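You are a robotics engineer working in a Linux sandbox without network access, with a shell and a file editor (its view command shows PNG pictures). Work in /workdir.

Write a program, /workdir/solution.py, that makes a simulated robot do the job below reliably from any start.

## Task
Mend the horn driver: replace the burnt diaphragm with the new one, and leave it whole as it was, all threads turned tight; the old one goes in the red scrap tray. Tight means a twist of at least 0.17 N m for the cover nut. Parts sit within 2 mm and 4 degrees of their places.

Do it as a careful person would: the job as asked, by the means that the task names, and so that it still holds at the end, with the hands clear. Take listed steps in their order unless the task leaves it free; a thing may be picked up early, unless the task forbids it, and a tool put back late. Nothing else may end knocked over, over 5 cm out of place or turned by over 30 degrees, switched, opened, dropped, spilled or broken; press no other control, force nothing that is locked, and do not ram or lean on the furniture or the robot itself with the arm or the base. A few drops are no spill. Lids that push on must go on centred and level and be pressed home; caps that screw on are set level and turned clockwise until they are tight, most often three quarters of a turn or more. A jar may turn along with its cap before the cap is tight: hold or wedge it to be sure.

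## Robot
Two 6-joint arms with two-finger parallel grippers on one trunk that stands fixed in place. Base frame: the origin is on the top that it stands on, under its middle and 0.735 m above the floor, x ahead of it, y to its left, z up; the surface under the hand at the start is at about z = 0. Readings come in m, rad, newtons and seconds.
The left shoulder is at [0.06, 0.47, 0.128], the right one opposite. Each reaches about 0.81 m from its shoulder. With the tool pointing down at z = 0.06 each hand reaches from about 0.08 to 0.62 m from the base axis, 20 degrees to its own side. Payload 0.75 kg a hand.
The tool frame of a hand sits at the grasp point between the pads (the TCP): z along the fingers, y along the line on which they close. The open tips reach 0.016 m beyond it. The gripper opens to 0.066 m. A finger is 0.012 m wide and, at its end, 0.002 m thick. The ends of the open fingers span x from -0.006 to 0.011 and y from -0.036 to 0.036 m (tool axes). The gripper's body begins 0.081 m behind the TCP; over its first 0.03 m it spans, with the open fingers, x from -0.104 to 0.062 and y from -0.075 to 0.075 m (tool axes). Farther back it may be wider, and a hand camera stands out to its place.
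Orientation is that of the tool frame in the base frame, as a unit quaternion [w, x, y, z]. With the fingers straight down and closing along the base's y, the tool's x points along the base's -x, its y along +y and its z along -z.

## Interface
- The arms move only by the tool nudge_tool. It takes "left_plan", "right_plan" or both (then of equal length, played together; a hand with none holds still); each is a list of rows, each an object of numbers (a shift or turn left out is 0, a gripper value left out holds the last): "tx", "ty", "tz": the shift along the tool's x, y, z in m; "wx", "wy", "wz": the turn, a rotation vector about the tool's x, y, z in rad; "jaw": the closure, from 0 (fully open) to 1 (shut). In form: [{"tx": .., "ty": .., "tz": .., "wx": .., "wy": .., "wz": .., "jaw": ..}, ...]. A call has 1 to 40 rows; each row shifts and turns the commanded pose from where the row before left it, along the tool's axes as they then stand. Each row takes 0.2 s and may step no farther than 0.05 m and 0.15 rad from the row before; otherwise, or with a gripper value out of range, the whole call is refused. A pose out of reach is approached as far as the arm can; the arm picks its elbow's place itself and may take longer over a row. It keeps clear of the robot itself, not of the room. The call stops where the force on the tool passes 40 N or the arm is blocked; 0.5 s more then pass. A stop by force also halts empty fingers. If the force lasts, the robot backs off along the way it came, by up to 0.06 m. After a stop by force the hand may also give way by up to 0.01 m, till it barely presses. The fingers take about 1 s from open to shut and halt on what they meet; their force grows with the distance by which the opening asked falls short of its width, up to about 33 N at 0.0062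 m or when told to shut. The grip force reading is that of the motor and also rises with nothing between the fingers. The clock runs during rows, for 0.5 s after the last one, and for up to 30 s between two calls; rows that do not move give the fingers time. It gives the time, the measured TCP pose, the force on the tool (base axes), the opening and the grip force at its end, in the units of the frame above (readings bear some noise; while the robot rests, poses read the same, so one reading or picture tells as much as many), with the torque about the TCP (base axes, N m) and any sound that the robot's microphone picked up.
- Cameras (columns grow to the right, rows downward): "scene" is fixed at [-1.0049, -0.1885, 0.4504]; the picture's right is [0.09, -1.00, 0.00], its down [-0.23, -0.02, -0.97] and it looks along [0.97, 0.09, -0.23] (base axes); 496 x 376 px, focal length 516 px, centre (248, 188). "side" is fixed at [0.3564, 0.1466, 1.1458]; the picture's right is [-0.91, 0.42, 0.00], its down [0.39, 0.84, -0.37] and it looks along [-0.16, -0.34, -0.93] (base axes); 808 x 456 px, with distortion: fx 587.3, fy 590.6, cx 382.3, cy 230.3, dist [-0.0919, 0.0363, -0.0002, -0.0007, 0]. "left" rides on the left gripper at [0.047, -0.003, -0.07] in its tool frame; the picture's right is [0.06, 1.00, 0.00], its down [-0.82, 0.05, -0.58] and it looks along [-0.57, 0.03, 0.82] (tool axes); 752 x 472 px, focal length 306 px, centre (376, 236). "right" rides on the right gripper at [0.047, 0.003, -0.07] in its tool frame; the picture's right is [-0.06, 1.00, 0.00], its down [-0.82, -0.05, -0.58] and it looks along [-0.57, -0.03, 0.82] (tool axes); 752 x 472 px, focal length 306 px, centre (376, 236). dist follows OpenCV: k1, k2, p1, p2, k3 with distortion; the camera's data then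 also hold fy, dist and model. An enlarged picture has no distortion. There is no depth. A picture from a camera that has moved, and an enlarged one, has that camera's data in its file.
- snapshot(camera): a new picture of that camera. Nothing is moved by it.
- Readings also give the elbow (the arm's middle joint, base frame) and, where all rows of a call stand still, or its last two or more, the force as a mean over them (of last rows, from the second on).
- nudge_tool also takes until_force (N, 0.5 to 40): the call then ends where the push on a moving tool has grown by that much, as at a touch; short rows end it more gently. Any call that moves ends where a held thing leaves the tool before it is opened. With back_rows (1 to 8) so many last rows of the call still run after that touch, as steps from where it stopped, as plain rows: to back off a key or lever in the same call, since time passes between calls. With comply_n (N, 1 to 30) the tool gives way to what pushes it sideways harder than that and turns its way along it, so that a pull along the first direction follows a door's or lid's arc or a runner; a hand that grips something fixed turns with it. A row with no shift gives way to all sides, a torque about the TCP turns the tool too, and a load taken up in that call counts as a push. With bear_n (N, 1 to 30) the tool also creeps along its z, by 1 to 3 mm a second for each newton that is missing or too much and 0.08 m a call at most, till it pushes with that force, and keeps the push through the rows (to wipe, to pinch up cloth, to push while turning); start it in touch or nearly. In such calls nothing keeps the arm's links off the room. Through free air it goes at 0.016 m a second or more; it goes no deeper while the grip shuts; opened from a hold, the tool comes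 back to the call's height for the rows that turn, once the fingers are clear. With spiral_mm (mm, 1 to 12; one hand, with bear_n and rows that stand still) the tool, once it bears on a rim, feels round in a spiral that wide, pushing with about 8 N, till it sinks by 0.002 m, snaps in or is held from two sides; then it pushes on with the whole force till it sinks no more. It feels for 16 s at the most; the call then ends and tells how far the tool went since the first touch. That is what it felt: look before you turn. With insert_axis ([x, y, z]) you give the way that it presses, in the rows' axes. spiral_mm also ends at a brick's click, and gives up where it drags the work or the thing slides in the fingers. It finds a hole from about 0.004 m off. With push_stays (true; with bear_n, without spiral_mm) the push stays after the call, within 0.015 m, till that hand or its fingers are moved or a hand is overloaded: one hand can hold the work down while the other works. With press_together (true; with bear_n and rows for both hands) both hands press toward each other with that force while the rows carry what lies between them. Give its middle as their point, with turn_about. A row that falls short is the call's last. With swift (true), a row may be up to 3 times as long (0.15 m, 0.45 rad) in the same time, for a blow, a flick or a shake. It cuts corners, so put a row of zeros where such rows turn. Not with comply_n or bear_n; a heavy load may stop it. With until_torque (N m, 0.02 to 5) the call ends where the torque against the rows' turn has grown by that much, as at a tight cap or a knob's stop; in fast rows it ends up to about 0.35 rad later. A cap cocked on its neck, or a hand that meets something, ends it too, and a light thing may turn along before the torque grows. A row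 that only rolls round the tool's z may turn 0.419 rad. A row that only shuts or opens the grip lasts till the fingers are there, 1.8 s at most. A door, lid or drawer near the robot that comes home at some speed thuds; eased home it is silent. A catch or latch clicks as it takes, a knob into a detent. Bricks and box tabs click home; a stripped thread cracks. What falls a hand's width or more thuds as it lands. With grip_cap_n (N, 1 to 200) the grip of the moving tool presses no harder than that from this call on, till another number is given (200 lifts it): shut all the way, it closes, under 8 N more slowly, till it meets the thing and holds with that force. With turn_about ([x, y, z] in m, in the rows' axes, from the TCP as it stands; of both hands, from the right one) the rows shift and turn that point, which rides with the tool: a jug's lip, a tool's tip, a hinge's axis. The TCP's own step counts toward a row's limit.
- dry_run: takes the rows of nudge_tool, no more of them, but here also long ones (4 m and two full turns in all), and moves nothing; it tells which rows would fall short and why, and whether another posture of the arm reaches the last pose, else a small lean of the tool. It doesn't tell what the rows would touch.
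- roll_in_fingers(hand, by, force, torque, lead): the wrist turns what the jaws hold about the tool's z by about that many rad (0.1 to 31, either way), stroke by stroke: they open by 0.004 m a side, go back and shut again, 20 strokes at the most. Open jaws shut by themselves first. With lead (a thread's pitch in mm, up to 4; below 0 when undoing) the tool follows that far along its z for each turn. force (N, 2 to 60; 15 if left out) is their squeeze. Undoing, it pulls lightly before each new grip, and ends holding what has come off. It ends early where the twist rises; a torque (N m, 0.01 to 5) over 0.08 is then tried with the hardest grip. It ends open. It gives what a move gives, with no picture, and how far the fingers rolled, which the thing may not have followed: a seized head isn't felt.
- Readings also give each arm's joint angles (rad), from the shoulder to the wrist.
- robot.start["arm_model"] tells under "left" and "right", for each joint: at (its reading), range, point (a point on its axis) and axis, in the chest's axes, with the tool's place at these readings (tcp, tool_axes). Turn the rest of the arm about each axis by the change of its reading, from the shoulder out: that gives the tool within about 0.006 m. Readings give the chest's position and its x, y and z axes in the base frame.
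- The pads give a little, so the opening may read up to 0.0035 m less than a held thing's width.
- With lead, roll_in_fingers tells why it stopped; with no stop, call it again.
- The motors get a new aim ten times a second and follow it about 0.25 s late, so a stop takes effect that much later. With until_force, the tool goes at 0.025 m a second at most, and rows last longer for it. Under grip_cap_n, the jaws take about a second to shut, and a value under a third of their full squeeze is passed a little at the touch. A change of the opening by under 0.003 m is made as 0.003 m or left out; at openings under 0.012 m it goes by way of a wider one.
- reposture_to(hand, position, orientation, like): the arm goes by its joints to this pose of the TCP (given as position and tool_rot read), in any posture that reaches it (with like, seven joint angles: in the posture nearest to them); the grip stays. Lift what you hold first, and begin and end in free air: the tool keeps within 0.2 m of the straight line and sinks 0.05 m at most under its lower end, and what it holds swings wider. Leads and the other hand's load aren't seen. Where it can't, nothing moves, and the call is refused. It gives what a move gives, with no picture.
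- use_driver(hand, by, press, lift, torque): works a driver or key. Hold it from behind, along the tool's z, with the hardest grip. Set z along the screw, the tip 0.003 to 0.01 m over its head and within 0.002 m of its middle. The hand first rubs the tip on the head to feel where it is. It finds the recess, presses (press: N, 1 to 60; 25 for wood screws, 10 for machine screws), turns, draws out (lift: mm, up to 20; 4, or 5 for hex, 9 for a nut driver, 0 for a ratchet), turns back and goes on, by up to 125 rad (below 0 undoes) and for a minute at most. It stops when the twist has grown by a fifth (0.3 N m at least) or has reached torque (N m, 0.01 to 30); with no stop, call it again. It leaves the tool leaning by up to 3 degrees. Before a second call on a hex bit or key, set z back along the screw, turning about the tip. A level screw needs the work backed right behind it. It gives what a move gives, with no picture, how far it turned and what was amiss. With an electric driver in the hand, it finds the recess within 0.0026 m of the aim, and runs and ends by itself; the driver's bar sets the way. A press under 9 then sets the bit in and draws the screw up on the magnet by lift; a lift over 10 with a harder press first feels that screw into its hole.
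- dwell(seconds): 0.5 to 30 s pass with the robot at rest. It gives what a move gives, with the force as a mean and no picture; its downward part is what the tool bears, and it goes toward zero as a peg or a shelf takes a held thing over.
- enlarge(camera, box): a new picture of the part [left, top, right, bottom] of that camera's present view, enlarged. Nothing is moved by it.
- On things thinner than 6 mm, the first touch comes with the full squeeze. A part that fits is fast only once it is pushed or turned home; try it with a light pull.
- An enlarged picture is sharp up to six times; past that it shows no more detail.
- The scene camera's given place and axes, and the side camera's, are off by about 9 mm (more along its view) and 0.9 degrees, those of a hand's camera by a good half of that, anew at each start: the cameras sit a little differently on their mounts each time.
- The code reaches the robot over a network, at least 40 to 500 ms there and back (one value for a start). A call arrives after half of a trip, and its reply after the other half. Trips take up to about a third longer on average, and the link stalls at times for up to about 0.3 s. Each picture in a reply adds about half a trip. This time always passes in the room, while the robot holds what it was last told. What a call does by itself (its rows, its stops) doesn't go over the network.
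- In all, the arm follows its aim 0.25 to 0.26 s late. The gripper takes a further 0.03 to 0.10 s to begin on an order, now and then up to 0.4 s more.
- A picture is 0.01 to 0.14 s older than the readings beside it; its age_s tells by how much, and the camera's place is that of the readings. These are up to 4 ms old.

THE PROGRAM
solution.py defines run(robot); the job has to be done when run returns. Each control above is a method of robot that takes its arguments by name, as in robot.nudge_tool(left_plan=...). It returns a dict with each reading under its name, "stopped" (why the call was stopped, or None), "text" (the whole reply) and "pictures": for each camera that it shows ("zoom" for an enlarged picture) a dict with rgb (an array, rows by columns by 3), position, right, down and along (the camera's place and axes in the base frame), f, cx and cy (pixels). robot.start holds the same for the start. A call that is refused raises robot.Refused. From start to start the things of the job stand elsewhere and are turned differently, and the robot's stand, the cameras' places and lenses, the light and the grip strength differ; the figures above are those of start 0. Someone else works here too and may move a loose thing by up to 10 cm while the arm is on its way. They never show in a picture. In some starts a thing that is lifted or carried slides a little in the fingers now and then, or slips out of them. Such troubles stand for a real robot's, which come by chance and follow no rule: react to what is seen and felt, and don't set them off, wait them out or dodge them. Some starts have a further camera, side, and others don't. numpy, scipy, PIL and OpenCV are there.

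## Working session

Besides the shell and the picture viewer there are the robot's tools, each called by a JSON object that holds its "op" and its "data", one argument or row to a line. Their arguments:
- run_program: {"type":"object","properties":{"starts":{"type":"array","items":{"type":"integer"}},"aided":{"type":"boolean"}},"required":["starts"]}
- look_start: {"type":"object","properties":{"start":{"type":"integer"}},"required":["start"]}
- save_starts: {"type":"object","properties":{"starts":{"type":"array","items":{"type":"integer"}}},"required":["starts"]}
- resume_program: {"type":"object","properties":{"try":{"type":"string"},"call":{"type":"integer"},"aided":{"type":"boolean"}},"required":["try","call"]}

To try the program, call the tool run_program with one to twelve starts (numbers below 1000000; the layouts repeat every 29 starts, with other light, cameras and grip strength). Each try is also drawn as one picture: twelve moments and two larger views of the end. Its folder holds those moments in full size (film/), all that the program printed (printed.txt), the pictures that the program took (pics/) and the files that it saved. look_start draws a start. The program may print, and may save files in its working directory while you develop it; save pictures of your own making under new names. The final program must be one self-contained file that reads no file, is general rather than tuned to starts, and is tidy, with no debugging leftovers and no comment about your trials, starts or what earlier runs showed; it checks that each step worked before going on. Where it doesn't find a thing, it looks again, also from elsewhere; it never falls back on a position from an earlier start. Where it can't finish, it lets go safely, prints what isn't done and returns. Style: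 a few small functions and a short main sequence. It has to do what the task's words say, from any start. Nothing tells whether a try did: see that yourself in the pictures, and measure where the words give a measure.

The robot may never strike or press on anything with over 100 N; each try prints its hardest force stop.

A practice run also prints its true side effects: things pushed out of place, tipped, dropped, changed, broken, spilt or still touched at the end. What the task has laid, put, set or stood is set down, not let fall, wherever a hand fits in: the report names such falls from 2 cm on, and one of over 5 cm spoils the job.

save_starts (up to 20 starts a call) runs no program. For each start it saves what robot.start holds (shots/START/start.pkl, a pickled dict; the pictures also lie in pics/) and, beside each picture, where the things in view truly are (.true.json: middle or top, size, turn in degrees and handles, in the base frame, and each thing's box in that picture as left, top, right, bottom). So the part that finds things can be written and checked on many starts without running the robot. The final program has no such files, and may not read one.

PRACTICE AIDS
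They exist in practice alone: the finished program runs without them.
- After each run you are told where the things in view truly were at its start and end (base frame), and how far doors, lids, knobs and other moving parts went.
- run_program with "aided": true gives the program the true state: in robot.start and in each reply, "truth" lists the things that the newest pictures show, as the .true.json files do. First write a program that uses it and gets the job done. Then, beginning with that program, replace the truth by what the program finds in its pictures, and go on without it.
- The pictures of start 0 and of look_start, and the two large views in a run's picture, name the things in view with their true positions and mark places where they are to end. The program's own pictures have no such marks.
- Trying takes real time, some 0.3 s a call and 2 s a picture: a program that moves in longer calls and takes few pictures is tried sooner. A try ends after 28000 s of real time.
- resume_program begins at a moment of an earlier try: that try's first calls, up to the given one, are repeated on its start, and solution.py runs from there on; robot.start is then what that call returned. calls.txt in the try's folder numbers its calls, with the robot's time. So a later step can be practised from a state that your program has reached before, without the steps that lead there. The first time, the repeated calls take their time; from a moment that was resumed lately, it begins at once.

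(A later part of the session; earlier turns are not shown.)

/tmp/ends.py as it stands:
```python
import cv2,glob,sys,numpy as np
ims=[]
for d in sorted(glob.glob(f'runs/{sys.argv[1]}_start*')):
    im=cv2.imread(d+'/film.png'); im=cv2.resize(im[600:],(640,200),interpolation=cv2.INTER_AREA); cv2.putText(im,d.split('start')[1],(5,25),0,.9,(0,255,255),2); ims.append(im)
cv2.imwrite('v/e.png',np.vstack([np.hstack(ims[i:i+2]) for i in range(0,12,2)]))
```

View /workdir/v/e.png

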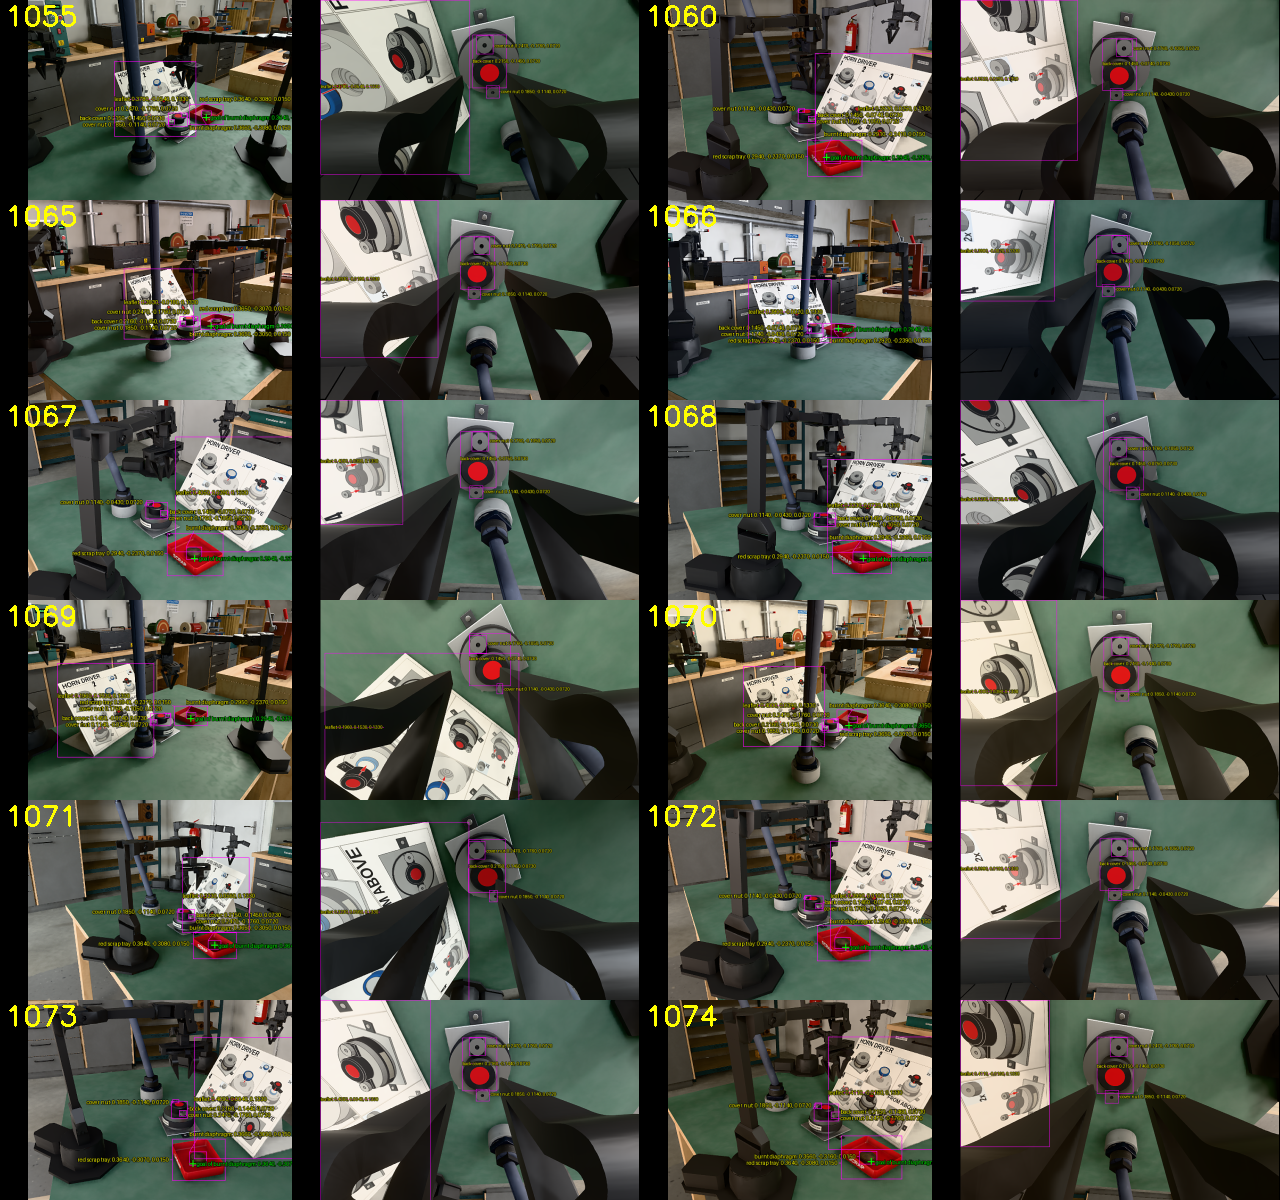

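View /workdir/runs/042_start1068/film.png

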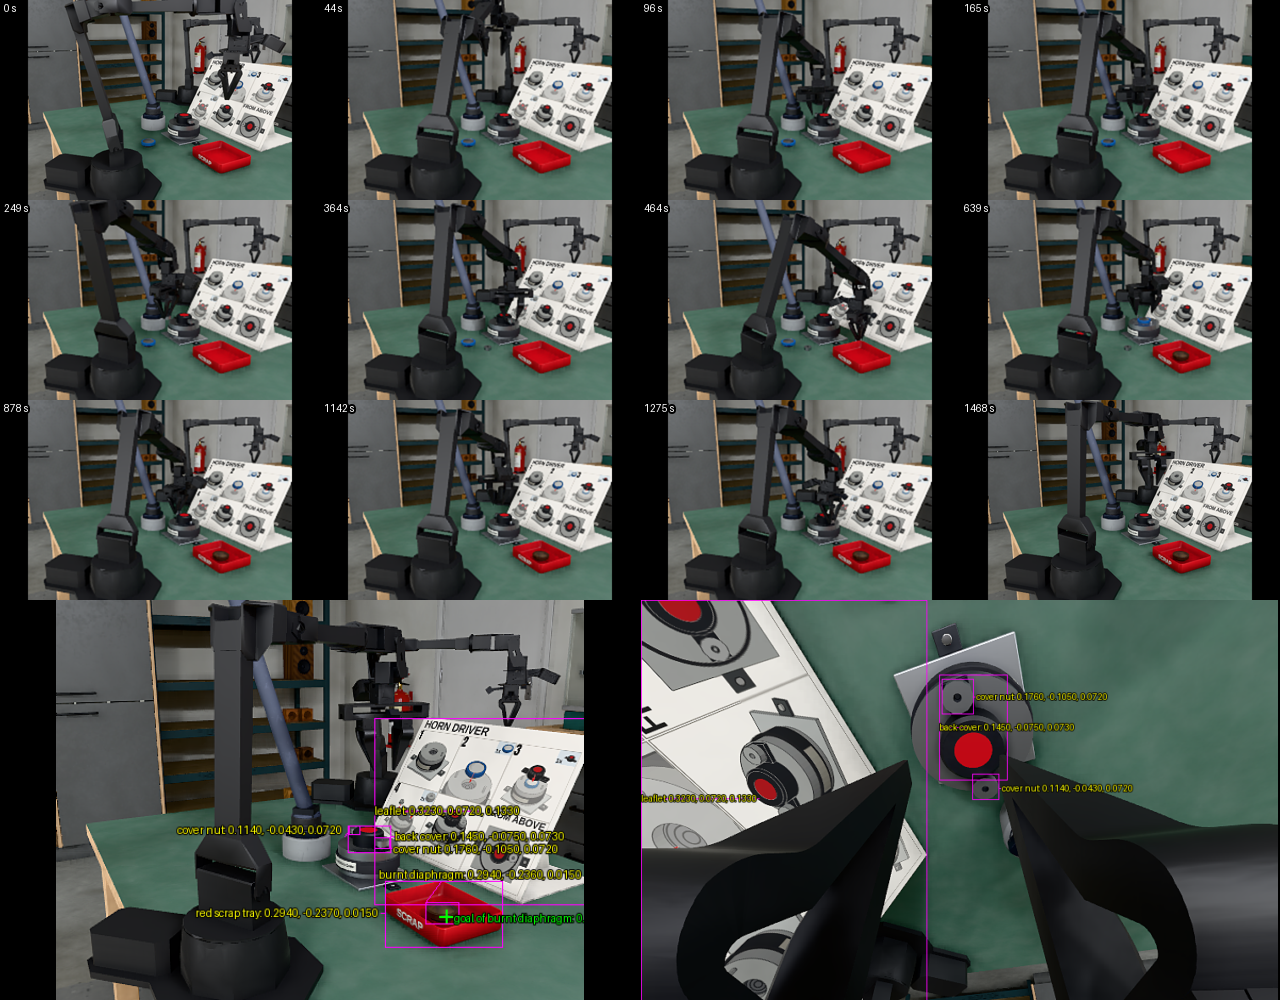

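{"op": "run_program", "data": {
  "starts": [1075,1076,1077,1078,1079,1080,1081,1082,1083,1084,1085,1086]
}}

```text
start 1075: the program ran to its end; ended at 1141 s after 737 calls; force stops 0; side effects: none; picture: runs/043_start1075/film.png
truly, at the start (base frame, m): new diaphragm middle [0.096, -0.213, 0.011], turned 26.0 degrees; back cover middle [0.145, -0.074, 0.073], turned -45.0 degrees; cover nut middle [0.114, -0.043, 0.072], turned -45.0 degrees; cover nut middle [0.176, -0.105, 0.072], turned -45.0 degrees; red scrap tray top [0.293, -0.237, 0.004], turned -45.0 degrees; red scrap tray middle [0.293, -0.237, 0.015], turned -45.0 degrees; leaflet middle [0.363, 0.055, 0.133], turned -49.0 degrees
truly, at the end (base frame, m): new diaphragm middle [0.145, -0.074, 0.064], turned -55.0 degrees; back cover middle [0.144, -0.074, 0.073], turned -45.0 degrees; cover nut middle [0.114, -0.043, 0.072], turned 40.0 degrees; cover nut middle [0.176, -0.105, 0.072], turned -54.0 degrees; burnt diaphragm middle [0.295, -0.241, 0.015], turned -136.0 degrees; red scrap tray top [0.294, -0.237, 0.004], turned -45.0 degrees; leaflet middle [0.363, 0.055, 0.133], turned -49.0 degrees; red scrap tray middle [0.294, -0.237, 0.015], turned -45.0 degrees
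The driver is mended.

start 1076: the program ran to its end; ended at 1038 s after 682 calls; force stops 0; side effects: none; picture: runs/043_start1076/film.png
truly, at the start (base frame, m): new diaphragm middle [0.054, -0.098, 0.011], turned 47.0 degrees; back cover middle [0.216, -0.145, 0.073], turned -45.0 degrees; cover nut middle [0.185, -0.114, 0.072], turned -45.0 degrees; cover nut middle [0.247, -0.176, 0.072], turned -45.0 degrees; red scrap tray top [0.364, -0.308, 0.004], turned -45.0 degrees; red scrap tray middle [0.364, -0.308, 0.015], turned -45.0 degrees
truly, at the end (base frame, m): new diaphragm middle [0.216, -0.145, 0.064], turned 66.0 degrees; back cover middle [0.216, -0.145, 0.073], turned -45.0 degrees; cover nut middle [0.185, -0.114, 0.072], turned 9.0 degrees; cover nut middle [0.247, -0.176, 0.072], turned -167.0 degrees; burnt diaphragm middle [0.363, -0.312, 0.015], turned -136.0 degrees; red scrap tray top [0.364, -0.308, 0.004], turned -45.0 degrees; leaflet middle [0.406, 0.0, 0.133], turned -46.0 degrees; red scrap tray middle [0.364, -0.308, 0.015], turned -45.0 degrees
the part slipped out
The driver is mended.

start 1077: the program ran to its end; ended at 1373 s after 778 calls; force stops 1, the hardest at 40 N; side effects: none; picture: runs/043_start1077/film.png
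truly, at the start (base frame, m): new diaphragm middle [0.02, -0.187, 0.011], turned -57.0 degrees; back cover middle [0.145, -0.074, 0.073], turned -45.0 degrees; cover nut middle [0.114, -0.043, 0.072], turned -45.0 degrees; cover nut middle [0.176, -0.105, 0.072], turned -45.0 degrees; red scrap tray top [0.293, -0.237, 0.004], turned -45.0 degrees; red scrap tray middle [0.293, -0.237, 0.015], turned -45.0 degrees; leaflet middle [0.29, 0.098, 0.133], turned -52.0 degrees
truly, at the end (base frame, m): new diaphragm middle [0.145, -0.074, 0.064], turned -146.0 degrees; back cover middle [0.145, -0.073, 0.073], turned -45.0 degrees; cover nut middle [0.114, -0.043, 0.072], turned -172.0 degrees; cover nut middle [0.176, -0.105, 0.072], turned -149.0 degrees; burnt diaphragm middle [0.289, -0.24, 0.015], turned -136.0 degrees; red scrap tray top [0.294, -0.237, 0.004], turned -45.0 degrees; leaflet middle [0.29, 0.098, 0.133], turned -52.0 degrees; red scrap tray middle [0.294, -0.237, 0.015], turned -45.0 degrees
the hand met something
The driver is mended.

start 1078: the program ran to its end; ended at 1206 s after 635 calls; force stops 0; side effects: none; picture: runs/043_start1078/film.png
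truly, at the start (base frame, m): new diaphragm middle [0.069, -0.08, 0.011], turned 102.0 degrees; back cover middle [0.216, -0.145, 0.073], turned -45.0 degrees; cover nut middle [0.185, -0.114, 0.072], turned -45.0 degrees; cover nut middle [0.247, -0.176, 0.072], turned -45.0 degrees; red scrap tray top [0.364, -0.308, 0.004], turned -45.0 degrees; red scrap tray middle [0.364, -0.308, 0.015], turned -45.0 degrees; leaflet middle [0.424, 0.007, 0.133], turned -47.0 degrees
truly, at the end (base frame, m): new diaphragm middle [0.215, -0.146, 0.064], turned 98.0 degrees; back cover middle [0.216, -0.145, 0.073], turned -45.0 degrees; cover nut middle [0.185, -0.114, 0.072], turned 10.0 degrees; cover nut middle [0.247, -0.176, 0.072], turned -174.0 degrees; burnt diaphragm middle [0.362, -0.309, 0.015], turned -134.0 degrees; red scrap tray top [0.365, -0.307, 0.004], turned -45.0 degrees; red scrap tray middle [0.365, -0.307, 0.015], turned -45.0 degrees; leaflet middle [0.424, 0.007, 0.133], turned -47.0 degrees
The driver is mended.

start 1079: the program ran to its end; ended at 1372 s after 710 calls; force stops 0; side effects: none; picture: runs/043_start1079/film.png
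truly, at the start (base frame, m): new diaphragm middle [0.071, -0.105, 0.011], turned 69.0 degrees; back cover middle [0.216, -0.145, 0.073], turned -45.0 degrees; cover nut middle [0.185, -0.114, 0.072], turned -45.0 degrees; cover nut middle [0.247, -0.176, 0.072], turned -45.0 degrees; red scrap tray top [0.364, -0.308, 0.004], turned -45.0 degrees; red scrap tray middle [0.364, -0.308, 0.015], turned -45.0 degrees; leaflet middle [0.439, -0.043, 0.133], turned -35.0 degrees
truly, at the end (base frame, m): new diaphragm middle [0.216, -0.145, 0.064], turned 62.0 degrees; back cover middle [0.216, -0.144, 0.073], turned -45.0 degrees; cover nut middle [0.185, -0.114, 0.072], turned -13.0 degrees; cover nut middle [0.247, -0.176, 0.072], turned -169.0 degrees; burnt diaphragm middle [0.366, -0.304, 0.015], turned -134.0 degrees; red scrap tray top [0.365, -0.307, 0.004], turned -45.0 degrees; leaflet middle [0.439, -0.043, 0.133], turned -35.0 degrees; red scrap tray middle [0.365, -0.307, 0.015], turned -45.0 degrees
The driver is mended.

start 1080: the program ran to its end; ended at 1153 s after 692 calls; force stops 0; side effects: none; picture: runs/043_start1080/film.png
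truly, at the start (base frame, m): new diaphragm middle [0.018, -0.1, 0.011], turned -148.0 degrees; back cover middle [0.145, -0.074, 0.073], turned -45.0 degrees; cover nut middle [0.114, -0.043, 0.072], turned -45.0 degrees; cover nut middle [0.176, -0.105, 0.072], turned -45.0 degrees; red scrap tray top [0.293, -0.237, 0.004], turned -45.0 degrees; red scrap tray middle [0.293, -0.237, 0.015], turned -45.0 degrees; leaflet middle [0.377, -0.011, 0.133], turned -54.0 degrees
truly, at the end (base frame, m): new diaphragm middle [0.146, -0.074, 0.064], turned -164.0 degrees; back cover middle [0.145, -0.075, 0.073], turned -45.0 degrees; cover nut middle [0.114, -0.043, 0.072], turned 77.0 degrees; cover nut middle [0.176, -0.105, 0.072], turned -172.0 degrees; burnt diaphragm middle [0.293, -0.233, 0.015], turned -134.0 degrees; red scrap tray top [0.294, -0.236, 0.004], turned -45.0 degrees; leaflet middle [0.377, -0.011, 0.133], turned -54.0 degrees; red scrap tray middle [0.294, -0.236, 0.015], turned -45.0 degrees
the new diaphragm sits askew in the fingers
The driver is mended.

start 1081: the program ran to its end; ended at 1058 s after 729 calls; force stops 0; side effects: none; picture: runs/043_start1081/film.png
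truly, at the start (base frame, m): new diaphragm middle [0.118, -0.027, 0.011], turned -136.0 degrees; back cover middle [0.216, -0.145, 0.073], turned -45.0 degrees; cover nut middle [0.185, -0.114, 0.072], turned -45.0 degrees; cover nut middle [0.247, -0.176, 0.072], turned -45.0 degrees; red scrap tray top [0.364, -0.308, 0.004], turned -45.0 degrees; red scrap tray middle [0.364, -0.308, 0.015], turned -45.0 degrees
truly, at the end (base frame, m): new diaphragm middle [0.216, -0.145, 0.064], turned -145.0 degrees; back cover middle [0.216, -0.145, 0.073], turned -45.0 degrees; cover nut middle [0.185, -0.114, 0.072], turned 9.0 degrees; cover nut middle [0.247, -0.176, 0.072], turned 69.0 degrees; burnt diaphragm middle [0.365, -0.304, 0.015], turned -133.0 degrees; red scrap tray top [0.364, -0.307, 0.004], turned -45.0 degrees; red scrap tray middle [0.364, -0.307, 0.015], turned -45.0 degrees; leaflet middle [0.356, 0.068, 0.133], turned -49.0 degrees
the part slipped out
The driver is mended.

start 1082: the program ran to its end; ended at 1339 s after 847 calls; force stops 0; side effects: none; picture: runs/043_start1082/film.png
truly, at the start (base frame, m): new diaphragm middle [0.132, -0.044, 0.011], turned 147.0 degrees; back cover middle [0.216, -0.145, 0.073], turned -45.0 degrees; cover nut middle [0.185, -0.114, 0.072], turned -45.0 degrees; cover nut middle [0.247, -0.176, 0.072], turned -45.0 degrees; red scrap tray top [0.364, -0.308, 0.004], turned -45.0 degrees; red scrap tray middle [0.364, -0.308, 0.015], turned -45.0 degrees; leaflet middle [0.361, 0.003, 0.133], turned -36.0 degrees
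truly, at the end (base frame, m): new diaphragm middle [0.216, -0.145, 0.064], turned 114.0 degrees; back cover middle [0.215, -0.144, 0.073], turned -45.0 degrees; cover nut middle [0.185, -0.114, 0.072], turned -111.0 degrees; cover nut middle [0.247, -0.176, 0.072], turned -168.0 degrees; burnt diaphragm middle [0.366, -0.305, 0.015], turned -133.0 degrees; red scrap tray top [0.365, -0.307, 0.004], turned -45.0 degrees; leaflet middle [0.361, 0.003, 0.133], turned -36.0 degrees; red scrap tray middle [0.365, -0.307, 0.015], turned -45.0 degrees
the part slipped out
the first nut sits askew in the fingers
the part slipped out
the cover sits askew in the fingers
The driver is mended.

start 1083: the program ran to its end; ended at 1131 s after 718 calls; force stops 0; side effects: none; picture: runs/043_start1083/film.png
truly, at the start (base frame, m): new diaphragm middle [0.05, -0.104, 0.011], turned 60.0 degrees; back cover middle [0.216, -0.145, 0.073], turned -45.0 degrees; cover nut middle [0.185, -0.114, 0.072], turned -45.0 degrees; cover nut middle [0.247, -0.176, 0.072], turned -45.0 degrees; red scrap tray top [0.364, -0.308, 0.004], turned -45.0 degrees; red scrap tray middle [0.364, -0.308, 0.015], turned -45.0 degrees
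truly, at the end (base frame, m): new diaphragm middle [0.216, -0.145, 0.064], turned 83.0 degrees; back cover middle [0.216, -0.146, 0.073], turned -45.0 degrees; cover nut middle [0.185, -0.114, 0.072], turned -13.0 degrees; cover nut middle [0.247, -0.176, 0.072], turned -79.0 degrees; burnt diaphragm middle [0.366, -0.303, 0.015], turned -134.0 degrees; red scrap tray top [0.365, -0.307, 0.004], turned -45.0 degrees; leaflet middle [0.449, -0.037, 0.133], turned -43.0 degrees; red scrap tray middle [0.365, -0.307, 0.015], turned -45.0 degrees
The driver is mended.

start 1084: the program ran to its end; ended at 1180 s after 708 calls; force stops 0; side effects: none; picture: runs/043_start1084/film.png
truly, at the start (base frame, m): new diaphragm middle [0.109, -0.049, 0.011], turned -87.0 degrees; back cover middle [0.216, -0.145, 0.073], turned -45.0 degrees; cover nut middle [0.185, -0.114, 0.072], turned -45.0 degrees; cover nut middle [0.247, -0.176, 0.072], turned -45.0 degrees; red scrap tray top [0.364, -0.308, 0.004], turned -45.0 degrees; red scrap tray middle [0.364, -0.308, 0.015], turned -45.0 degrees; leaflet middle [0.378, -0.054, 0.133], turned -44.0 degrees
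truly, at the end (base frame, m): new diaphragm middle [0.216, -0.145, 0.064], turned -87.0 degrees; back cover middle [0.216, -0.145, 0.073], turned -45.0 degrees; cover nut middle [0.185, -0.114, 0.072], turned 7.0 degrees; cover nut middle [0.247, -0.176, 0.072], turned 164.0 degrees; burnt diaphragm middle [0.366, -0.307, 0.015], turned -135.0 degrees; red scrap tray top [0.364, -0.308, 0.004], turned -45.0 degrees; leaflet middle [0.378, -0.054, 0.133], turned -44.0 degrees; red scrap tray middle [0.364, -0.308, 0.015], turned -45.0 degrees
The driver is mended.

start 1085: the program ran to its end; ended at 1448 s after 759 calls; force stops 0; side effects: none; picture: runs/043_start1085/film.png
truly, at the start (base frame, m): new diaphragm middle [0.044, -0.125, 0.011], turned -153.0 degrees; back cover middle [0.145, -0.074, 0.073], turned -45.0 degrees; cover nut middle [0.114, -0.043, 0.072], turned -45.0 degrees; cover nut middle [0.176, -0.105, 0.072], turned -45.0 degrees; red scrap tray top [0.293, -0.237, 0.004], turned -45.0 degrees; red scrap tray middle [0.293, -0.237, 0.015], turned -45.0 degrees
truly, at the end (base frame, m): new diaphragm middle [0.145, -0.074, 0.064], turned -123.0 degrees; back cover middle [0.145, -0.074, 0.073], turned -45.0 degrees; cover nut middle [0.114, -0.043, 0.072], turned 32.0 degrees; cover nut middle [0.176, -0.105, 0.072], turned 162.0 degrees; burnt diaphragm middle [0.292, -0.234, 0.015], turned -135.0 degrees; red scrap tray top [0.294, -0.237, 0.004], turned -45.0 degrees; red scrap tray middle [0.294, -0.237, 0.015], turned -45.0 degrees; leaflet middle [0.398, 0.01, 0.133], turned -33.0 degrees
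the part slipped out
the new diaphragm sits askew in the fingers
the part slipped out
The driver is mended.

start 1086: the program ran to its end; ended at 1183 s after 793 calls; force stops 0; side effects: none; picture: runs/043_start1086/film.png
truly, at the start (base frame, m): new diaphragm middle [0.12, -0.029, 0.011], turned -67.0 degrees; back cover middle [0.216, -0.145, 0.073], turned -45.0 degrees; cover nut middle [0.185, -0.114, 0.072], turned -45.0 degrees; cover nut middle [0.247, -0.176, 0.072], turned -45.0 degrees; red scrap tray top [0.364, -0.308, 0.004], turned -45.0 degrees; red scrap tray middle [0.364, -0.308, 0.015], turned -45.0 degrees
truly, at the end (base frame, m): new diaphragm middle [0.216, -0.145, 0.064], turned -121.0 degrees; back cover middle [0.216, -0.145, 0.073], turned -45.0 degrees; cover nut middle [0.185, -0.114, 0.072], turned 124.0 degrees; cover nut middle [0.247, -0.176, 0.072], turned 168.0 degrees; burnt diaphragm middle [0.363, -0.307, 0.015], turned -134.0 degrees; red scrap tray top [0.365, -0.307, 0.004], turned -45.0 degrees; red scrap tray middle [0.365, -0.307, 0.015], turned -45.0 degrees; leaflet middle [0.316, 0.092, 0.133], turned -58.0 degrees
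the part slipped out
the first nut sits askew in the fingers
the first nut did not stay as it was put
the first nut sits askew in the fingers
the first nut did not stay as it was put
The driver is mended.
```

```bash
cd /workdir && python3 /tmp/ends.py 043; head -5 runs/043_start1077/calls.txt | cut -c1-300; wc -l runs/043_start1077/calls.txt; grep -n -i -E "stop|force|block" runs/043_start1077/calls.txt | cut -c1-250 | head; cat /tmp/pl.py; cat /tmp/al.py; cat /tmp/ps.py
```

```text
1 0.9 s nudge_tool
2 2.2 s nudge_tool
3 5.4 s nudge_tool
4 6.7 s nudge_tool
5 7.0 s snapshot
778 runs/043_start1077/calls.txt
import sys,glob,json,numpy as np
out=[]
for f in sorted(glob.glob(f'runs/{sys.argv[1]}/pics/*_right.json')):
    d=json.load(open(f)); R=np.c_[d['right'],d['down'],d['along']]
    z=R@np.array([0,-0.58,0.82]); x=R@np.array([-0.06,-0.82,-0.57]); p=np.array(d['position'])+0.07*z-0.047*x
    k=int(f.split('/')[-1][:3])
    if int(sys.argv[2])<=k<=int(sys.argv[3]): out.append(f"{k}:{','.join(str(int(v)) for v in p*1e3)}")
print(' '.join(out))
exec(open('/tmp/g.py').read())
run=sys.argv[1]; m0=Hand(Rob(run)).mount
fs=[f for f in sorted(glob.glob(f'runs/{run}/pics/*.json')) if not f.split('/')[-1].startswith('000')]; i=0; s=''; out=[]
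for l in open(f'runs/{run}/calls.txt'):
    w=l.split()
    if len(w)<4 or not w[0].isdigit(): continue
    if w[3] in('snapshot','enlarge'):
        f=fs[i]; i+=1; k=int(f.split('/')[-1][:3]); d=json.load(open(f)); d['rgb']=np.zeros((2,2,3)); t=View(d).camera@inv(m0)
        if int(sys.argv[2])<=k<=int(sys.argv[3]): out.append(f"{s} [{k} c{w[0]} {','.join(str(int(v)) for v in t[:3,3]*1e3)} y{yaw_of(t)/DEG:.0f} L{180-tilt(t)/DEG:.0f}]")
        s=''
    else: s+=w[3][0]
print(' '.join(out))
import sys,glob,cv2,numpy as np,json
cols=int(sys.argv[1]); ims=[]
for a in sys.argv[2:]:
    run,ks=a.split(':')
    for k in ks.split(','):
        f=sorted(glob.glob(f'runs/{run}/pics/{int(k):03d}_*.png'))[0]; im=cv2.imread(f); im=(255*(im/255.)**.8).astype(np.uint8); p=json.load(open(f[:-3]+'json'))['position']
        im=cv2.resize(im,(752,472)); cv2.putText(im,f'{k} {(np.array(p)*1e3).round().astype(int)}',(5,30),0,1,(0,255,255),2); ims.append(im)
s=min(1,2.0/cols); ims=[cv2.resize(i,None,fx=s,fy=s,interpolation=cv2.INTER_AREA) for i in ims]; h,w=ims[0].shape[:2]
o=np.zeros((h*-(-len(ims)//cols),w*cols,3),np.uint8)
for k,i in enumerate(ims): o[k//cols*h:k//cols*h+h,k%cols*w:k%cols*w+w]=i
cv2.imwrite('v/a.png',o)
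```

View /workdir/v/e.png

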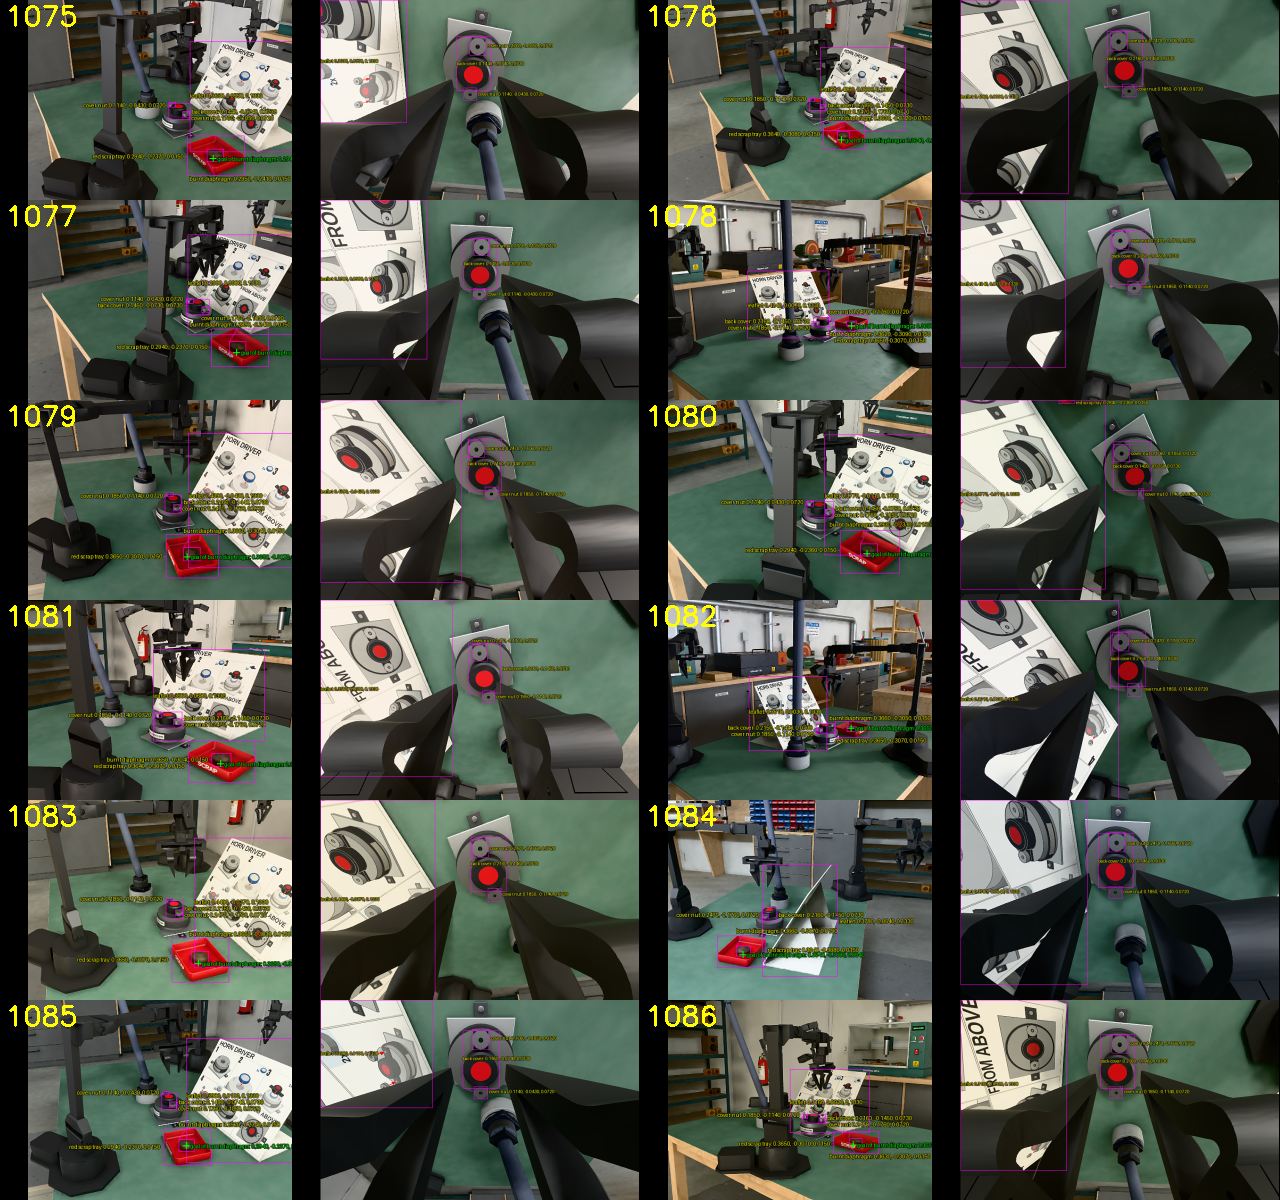

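View /workdir/runs/043_start1077/film.png

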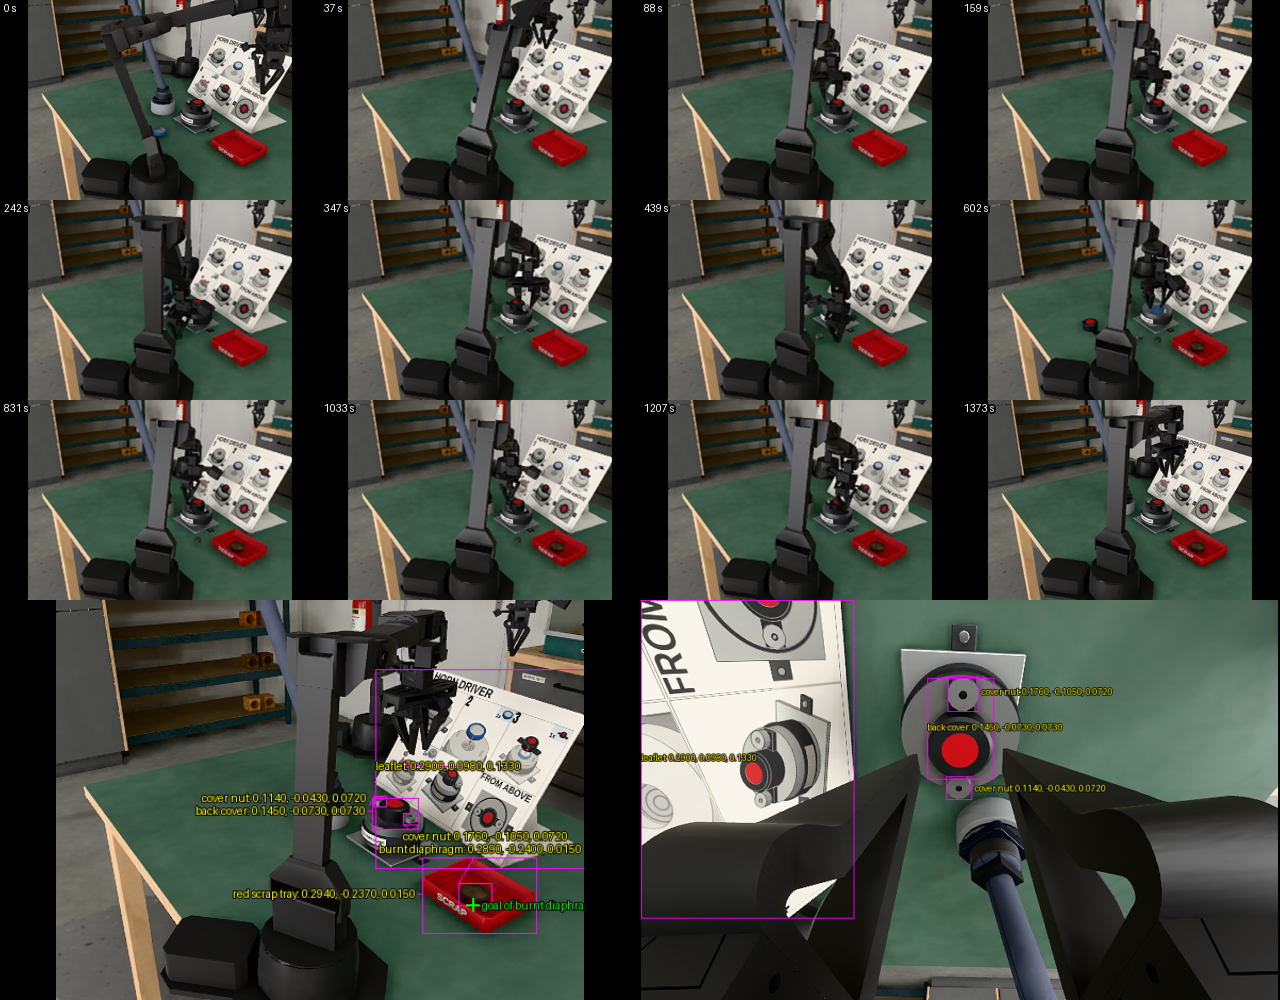

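```bash
cd /workdir && export OMP_NUM_THREADS=1 && python3 /tmp/al.py 043_start1077 95 260 | fold -w 220
```

```text
nnnnn [100 c79 120,-49,91 y-75 L4] n [103 c81 119,-48,91 y-75 L4] nnnn [108 c86 120,-48,112 y-16 L3] ddddnnnn [118 c95 102,-209,49 y-15 L3] nnnn [124 c100 101,-215,52 y-15 L3] ndnnn [131 c106 182,-109,130 y165 L3] n [133
 c108 180,-109,96 y165 L3] nnnn [138 c113 180,-108,83 y165 L2] nnnnn [146 c119 181,-108,86 y105 L3] n [148 c121 182,-108,86 y105 L3] n [151 c123 181,-108,87 y105 L3] n [153 c125 181,-108,88 y105 L3] nnnnn [160 c131 182,-
108,89 y106 L4] n [163 c133 182,-107,90 y105 L4] nnnnn [169 c139 182,-109,91 y105 L2] nnn [174 c143 182,-108,87 y105 L3] nnn [179 c147 182,-109,90 y105 L3] n [181 c149 183,-108,91 y105 L3] n [184 c151 182,-109,91 y105 L3
] nnnn [189 c156 182,-107,113 y165 L3] ddddnnnn [198 c165 163,-215,48 y165 L4] nnnn [204 c170 162,-216,52 y165 L5] ndddnnn [212 c178 150,-78,122 y135 L3] n [214 c180 151,-76,101 y135 L3] n [216 c182 151,-77,83 y135 L3] n
n [220 c185 151,-77,99 y135 L3] ddddnnnn [229 c194 -82,-172,51 y134 L3] nnnn [235 c199 -82,-173,51 y134 L5] ndddnnnnn [245 c209 151,-77,113 y135 L3] n [247 c211 150,-76,95 y135 L3] nnn [252 c215 150,-78,77 y135 L3] nnnn 
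[257 c220 151,-77,92 y136 L3]
```

```bash
cd /workdir && export OMP_NUM_THREADS=1 && python3 /tmp/al.py 043_start1077 257 900 | fold -w 220
```

```text
nnnn [257 c220 151,-77,92 y136 L3] dddnnnn [265 c228 303,-241,92 y45 L3] dn [268 c231 294,-244,57 y45 L3] nnnn [274 c236 293,-246,61 y45 L4] ndddnnn [282 c244 27,-193,60 y44 L4] n [284 c246 30,-192,40 y45 L3] nnnn [289 c
251 30,-190,26 y45 L3] nnnnnn [297 c258 30,-193,43 y45 L4] ddnnnn [304 c265 152,-79,97 y-45 L3] nn [307 c268 149,-79,89 y-45 L1] n [309 c270 150,-80,88 y-45 L2] n [311 c272 150,-79,86 y-45 L1] n [313 c274 150,-79,86 y-45
 L1] n [315 c276 150,-80,82 y-45 L2] n [317 c278 151,-79,77 y-45 L2] n [319 c280 151,-79,76 y-45 L2] nn [323 c283 150,-79,98 y-45 L3] ndddnnn [331 c291 -85,-171,59 y-46 L3] nn [334 c294 -86,-171,146 y-45 L3]  [335 c295 -
86,-170,147 y-45 L3] ndddnnn [344 c303 -116,-214,60 y134 L3] nddd [349 c308 -115,-215,59 y134 L3] n [351 c310 -117,-213,38 y134 L2] n [353 c312 -117,-214,21 y134 L2] nnnn [358 c317 -119,-215,40 y134 L2] ddnnnn [365 c324 
150,-77,110 y135 L4] n [368 c326 151,-76,102 y134 L2] n [370 c328 151,-76,102 y135 L2] n [372 c330 150,-77,103 y135 L2] n [374 c332 150,-77,103 y135 L2] n [376 c334 150,-77,103 y135 L2] n [378 c336 151,-77,103 y135 L2] n
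 [380 c338 151,-76,101 y135 L2] n [382 c340 150,-77,101 y135 L3] n [384 c342 151,-77,96 y135 L3] n [386 c344 151,-77,94 y135 L4] n [388 c346 150,-77,91 y135 L4] n [390 c348 150,-76,88 y135 L4] n [392 c350 150,-75,84 y135
 L5] n [394 c352 150,-76,84 y135 L5] n [396 c354 150,-76,84 y135 L5] nn [400 c357 150,-75,108 y135 L5] ndddnnn [408 c365 100,-205,59 y140 L3] n [410 c367 100,-207,36 y140 L3] nnnn [415 c372 101,-206,19 y140 L3] nnnn [420
 c377 101,-206,38 y141 L3] dnnnn [426 c383 119,-46,106 y-15 L2] nn [430 c386 120,-48,99 y-15 L1] n [432 c388 121,-48,99 y-16 L1] n [434 c390 120,-49,94 y-16 L1] nnddddnnn [444 c400 32,-148,47 y-15 L1] nnnn [449 c405 32,-
154,49 y-16 L2] ndddn [455 c411 31,-150,55 y-16 L3] n [457 c413 31,-149,34 y-16 L3] n [460 c415 31,-149,17 y-16 L3] nnnn [465 c420 29,-149,38 y-16 L2] dnnn [470 c425 120,-47,111 y-15 L2] nn [473 c428 121,-48,98 y-15 L0] 
n [475 c430 120,-48,93 y-15 L0] n [477 c432 120,-48,92 y-15 L0] n [479 c434 120,-48,92 y-15 L1] n [481 c436 120,-48,92 y-15 L1] n [483 c438 120,-48,91 y-15 L1] n [485 c440 120,-48,90 y-14 L1] nn [488 c443 119,-48,90 y-73
 L1] nnn [493 c447 120,-47,87 y-14 L1] nnnnn [499 c453 120,-48,89 y-15 L1] n [501 c455 119,-47,89 y-15 L1] nnnnn [508 c461 120,-48,88 y-15 L1] n [510 c463 120,-48,88 y-15 L1] n [512 c465 120,-48,88 y-15 L1] nn [515 c468 
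121,-50,79 y-15 L2] nnnnn [522 c474 120,-49,83 y-15 L1] nnnnnnnnnnnnnnnnn [540 c492 119,-49,86 y-73 L1] nnnnnnnnnnnnnnnnnnn [560 c512 119,-47,85 y-74 L3] nnnnnnnnnnnnnnnnnnn [581 c532 119,-48,86 y-73 L3] nnnnnnnnnnnnnnnn
nn [600 c551 119,-46,85 y-76 L3] nnnnnnnnnnnnnnnnnn [620 c570 119,-49,85 y-74 L5] nnnnnnnnnnnnnnnnn [638 c588 119,-48,85 y-35 L3] nndddnn [646 c596 166,-218,58 y-51 L3] n [648 c598 163,-220,38 y-50 L3] nnnn [653 c603 165
,-217,20 y-50 L3] nn [657 c606 164,-217,40 y-51 L3] dnnnn [663 c612 185,-110,108 y165 L4] n [665 c614 183,-109,101 y165 L2] n [667 c616 183,-109,97 y166 L3] n [669 c618 183,-108,94 y166 L3] n [671 c620 183,-108,94 y166 L
3] n [673 c622 183,-108,94 y166 L3] n [675 c624 183,-108,94 y166 L3] n [677 c626 183,-108,94 y166 L3] n [679 c628 183,-109,95 y166 L3] n [681 c630 182,-109,95 y166 L3] n [683 c632 183,-109,90 y166 L4] nn [686 c635 183,-1
10,90 y106 L4] nnnnn [692 c641 181,-109,89 y165 L3] n [695 c643 181,-108,88 y165 L3] n [697 c645 181,-109,87 y165 L3] n [699 c647 181,-109,85 y165 L3] nn [702 c650 180,-110,87 y165 L3] nn [706 c653 180,-108,86 y165 L2] n
 [708 c655 181,-109,86 y165 L2] n [710 c657 180,-109,85 y165 L2] nnnnnnnnnnnnnnnnnnn [730 c677 182,-111,84 y106 L3] nnnnnnnnnnnnnnnnnnn [751 c697 183,-110,85 y104 L2] nnnnnnnnnnnnnnnnnn [770 c716 182,-109,85 y106 L2] nnn
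nnnnnnnnnnnnnnnn [790 c736 182,-109,86 y104 L2] nnnnnnnnnnnnnnnnnnnn [812 c757 182,-108,84 y107 L3] nnnnnnnnnnnnnnnnnn [831 c776 182,-109,84 y140 L3]
```

```bash
cd /workdir && python3 /tmp/ps.py 2 043_start1077:430,432,434,444,475,485; sed -n 383,396p runs/043_start1077/calls.txt; ls runs/043_start1077/pics | sed -n 1,3p; ls runs/043_start1077/pics | grep -E "^4(3|4)"
```

```text
383 741.1 s snapshot
384 743.4 s nudge_tool
385 745.0 s nudge_tool
386 745.4 s snapshot
387 747.3 s nudge_tool
388 747.6 s snapshot
389 749.9 s nudge_tool
390 750.3 s snapshot
391 752.6 s nudge_tool
392 753.6 s nudge_tool
393 754.7 s dry_run
394 755.0 s dry_run
395 755.4 s dry_run
396 755.9 s dry_run
000_left.json
000_left.png
000_right.json
430_right.json
430_right.png
432_right.json
432_right.png
434_right.json
434_right.png
444_right.json
444_right.png
449_right.json
449_right.png
```

View /workdir/v/a.png

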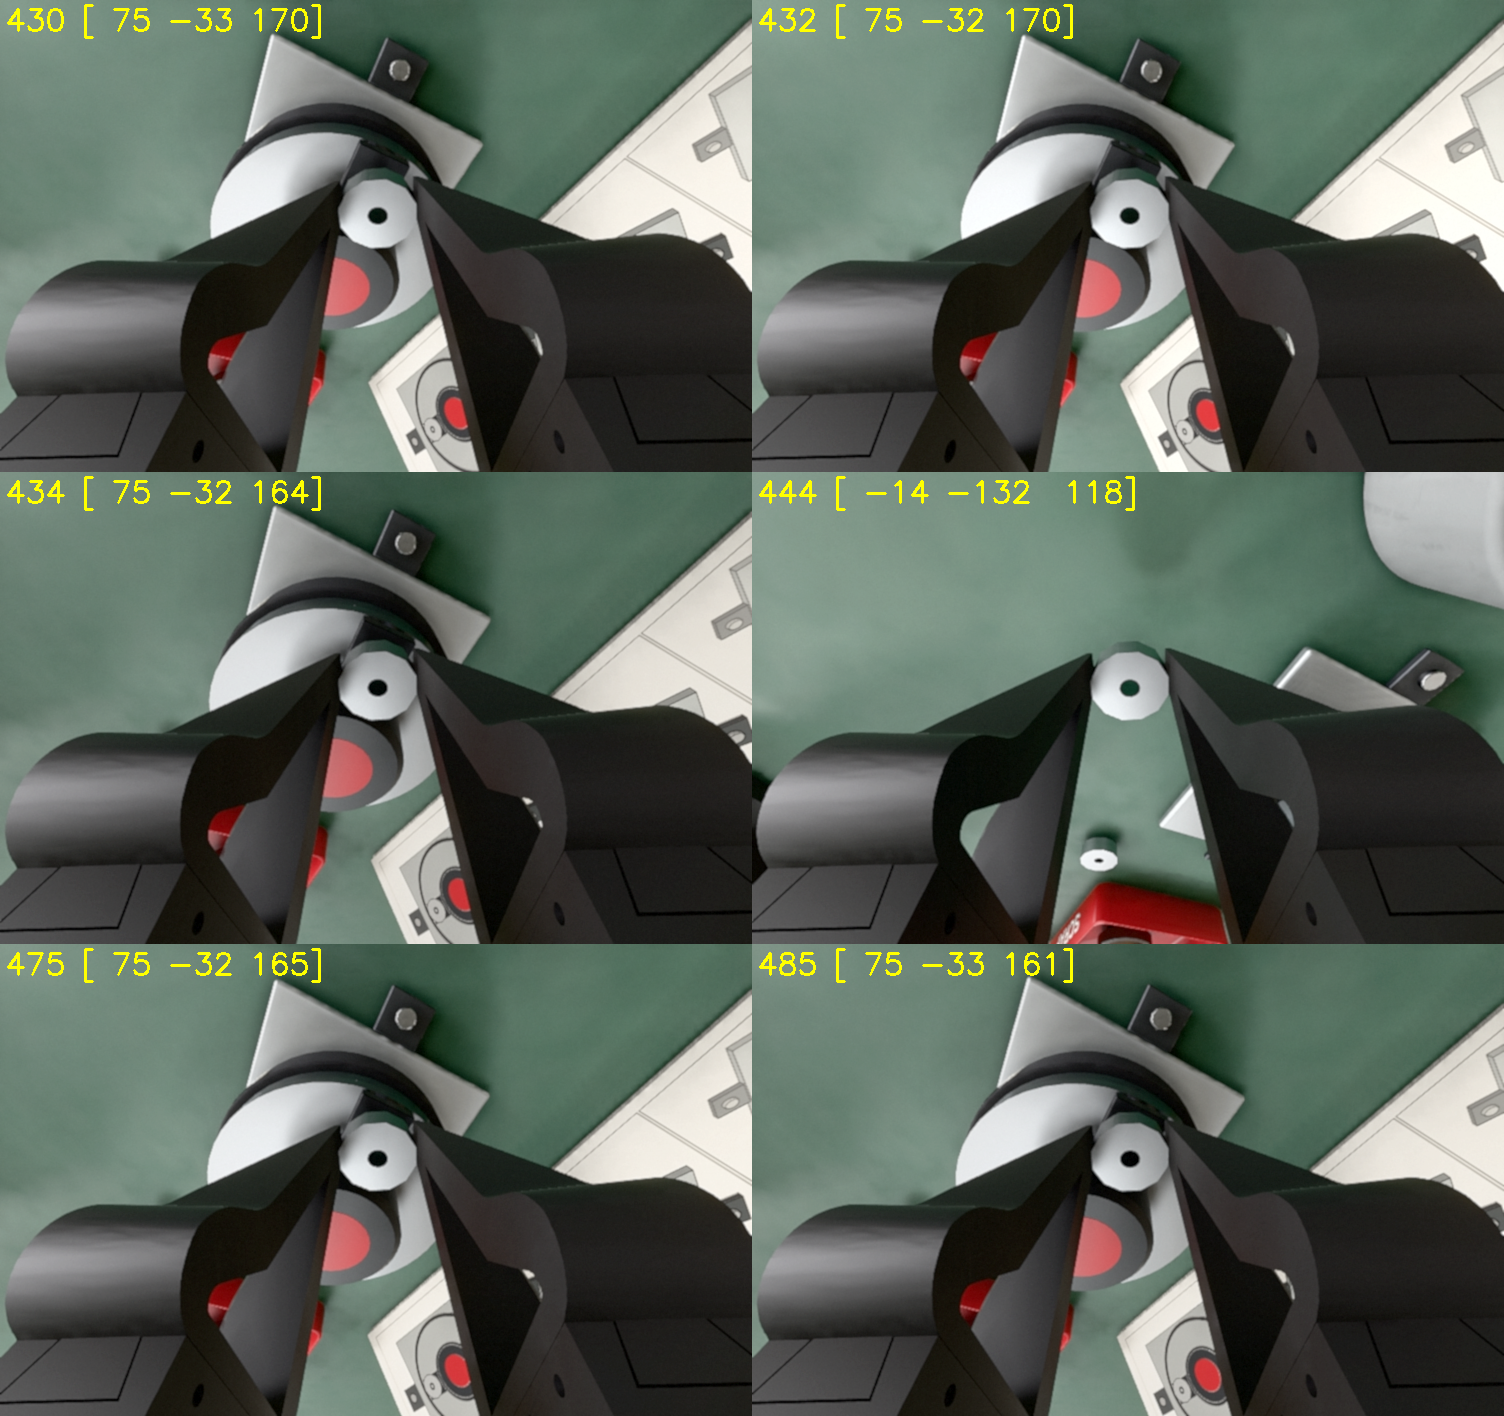

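```bash
cd /workdir && cmp solution.py runs/043_start1086/solution.py && cmp solution.py runs/042_start1055/solution.py && echo "same as tried"; grep -n -E "open\(|imwrite|imread|pickle|json|truth|print\(" solution.py; grep -c "slipped out" runs/04[23]_*/printed.txt | grep -v ":0"; grep -l "The driver is mended" runs/04[23]_*/printed.txt | wc -l
```

```text
same as tried
1360:            print(mishap)
1394:        print("The driver is mended.")
1396:        print(f"Gave up, because {trouble}. Not done: {', '.join(name for name, _ in todo)}.")
runs/042_start1068/printed.txt:1
runs/043_start1076/printed.txt:1
runs/043_start1081/printed.txt:1
runs/043_start1082/printed.txt:2
runs/043_start1085/printed.txt:2
runs/043_start1086/printed.txt:1
24
```

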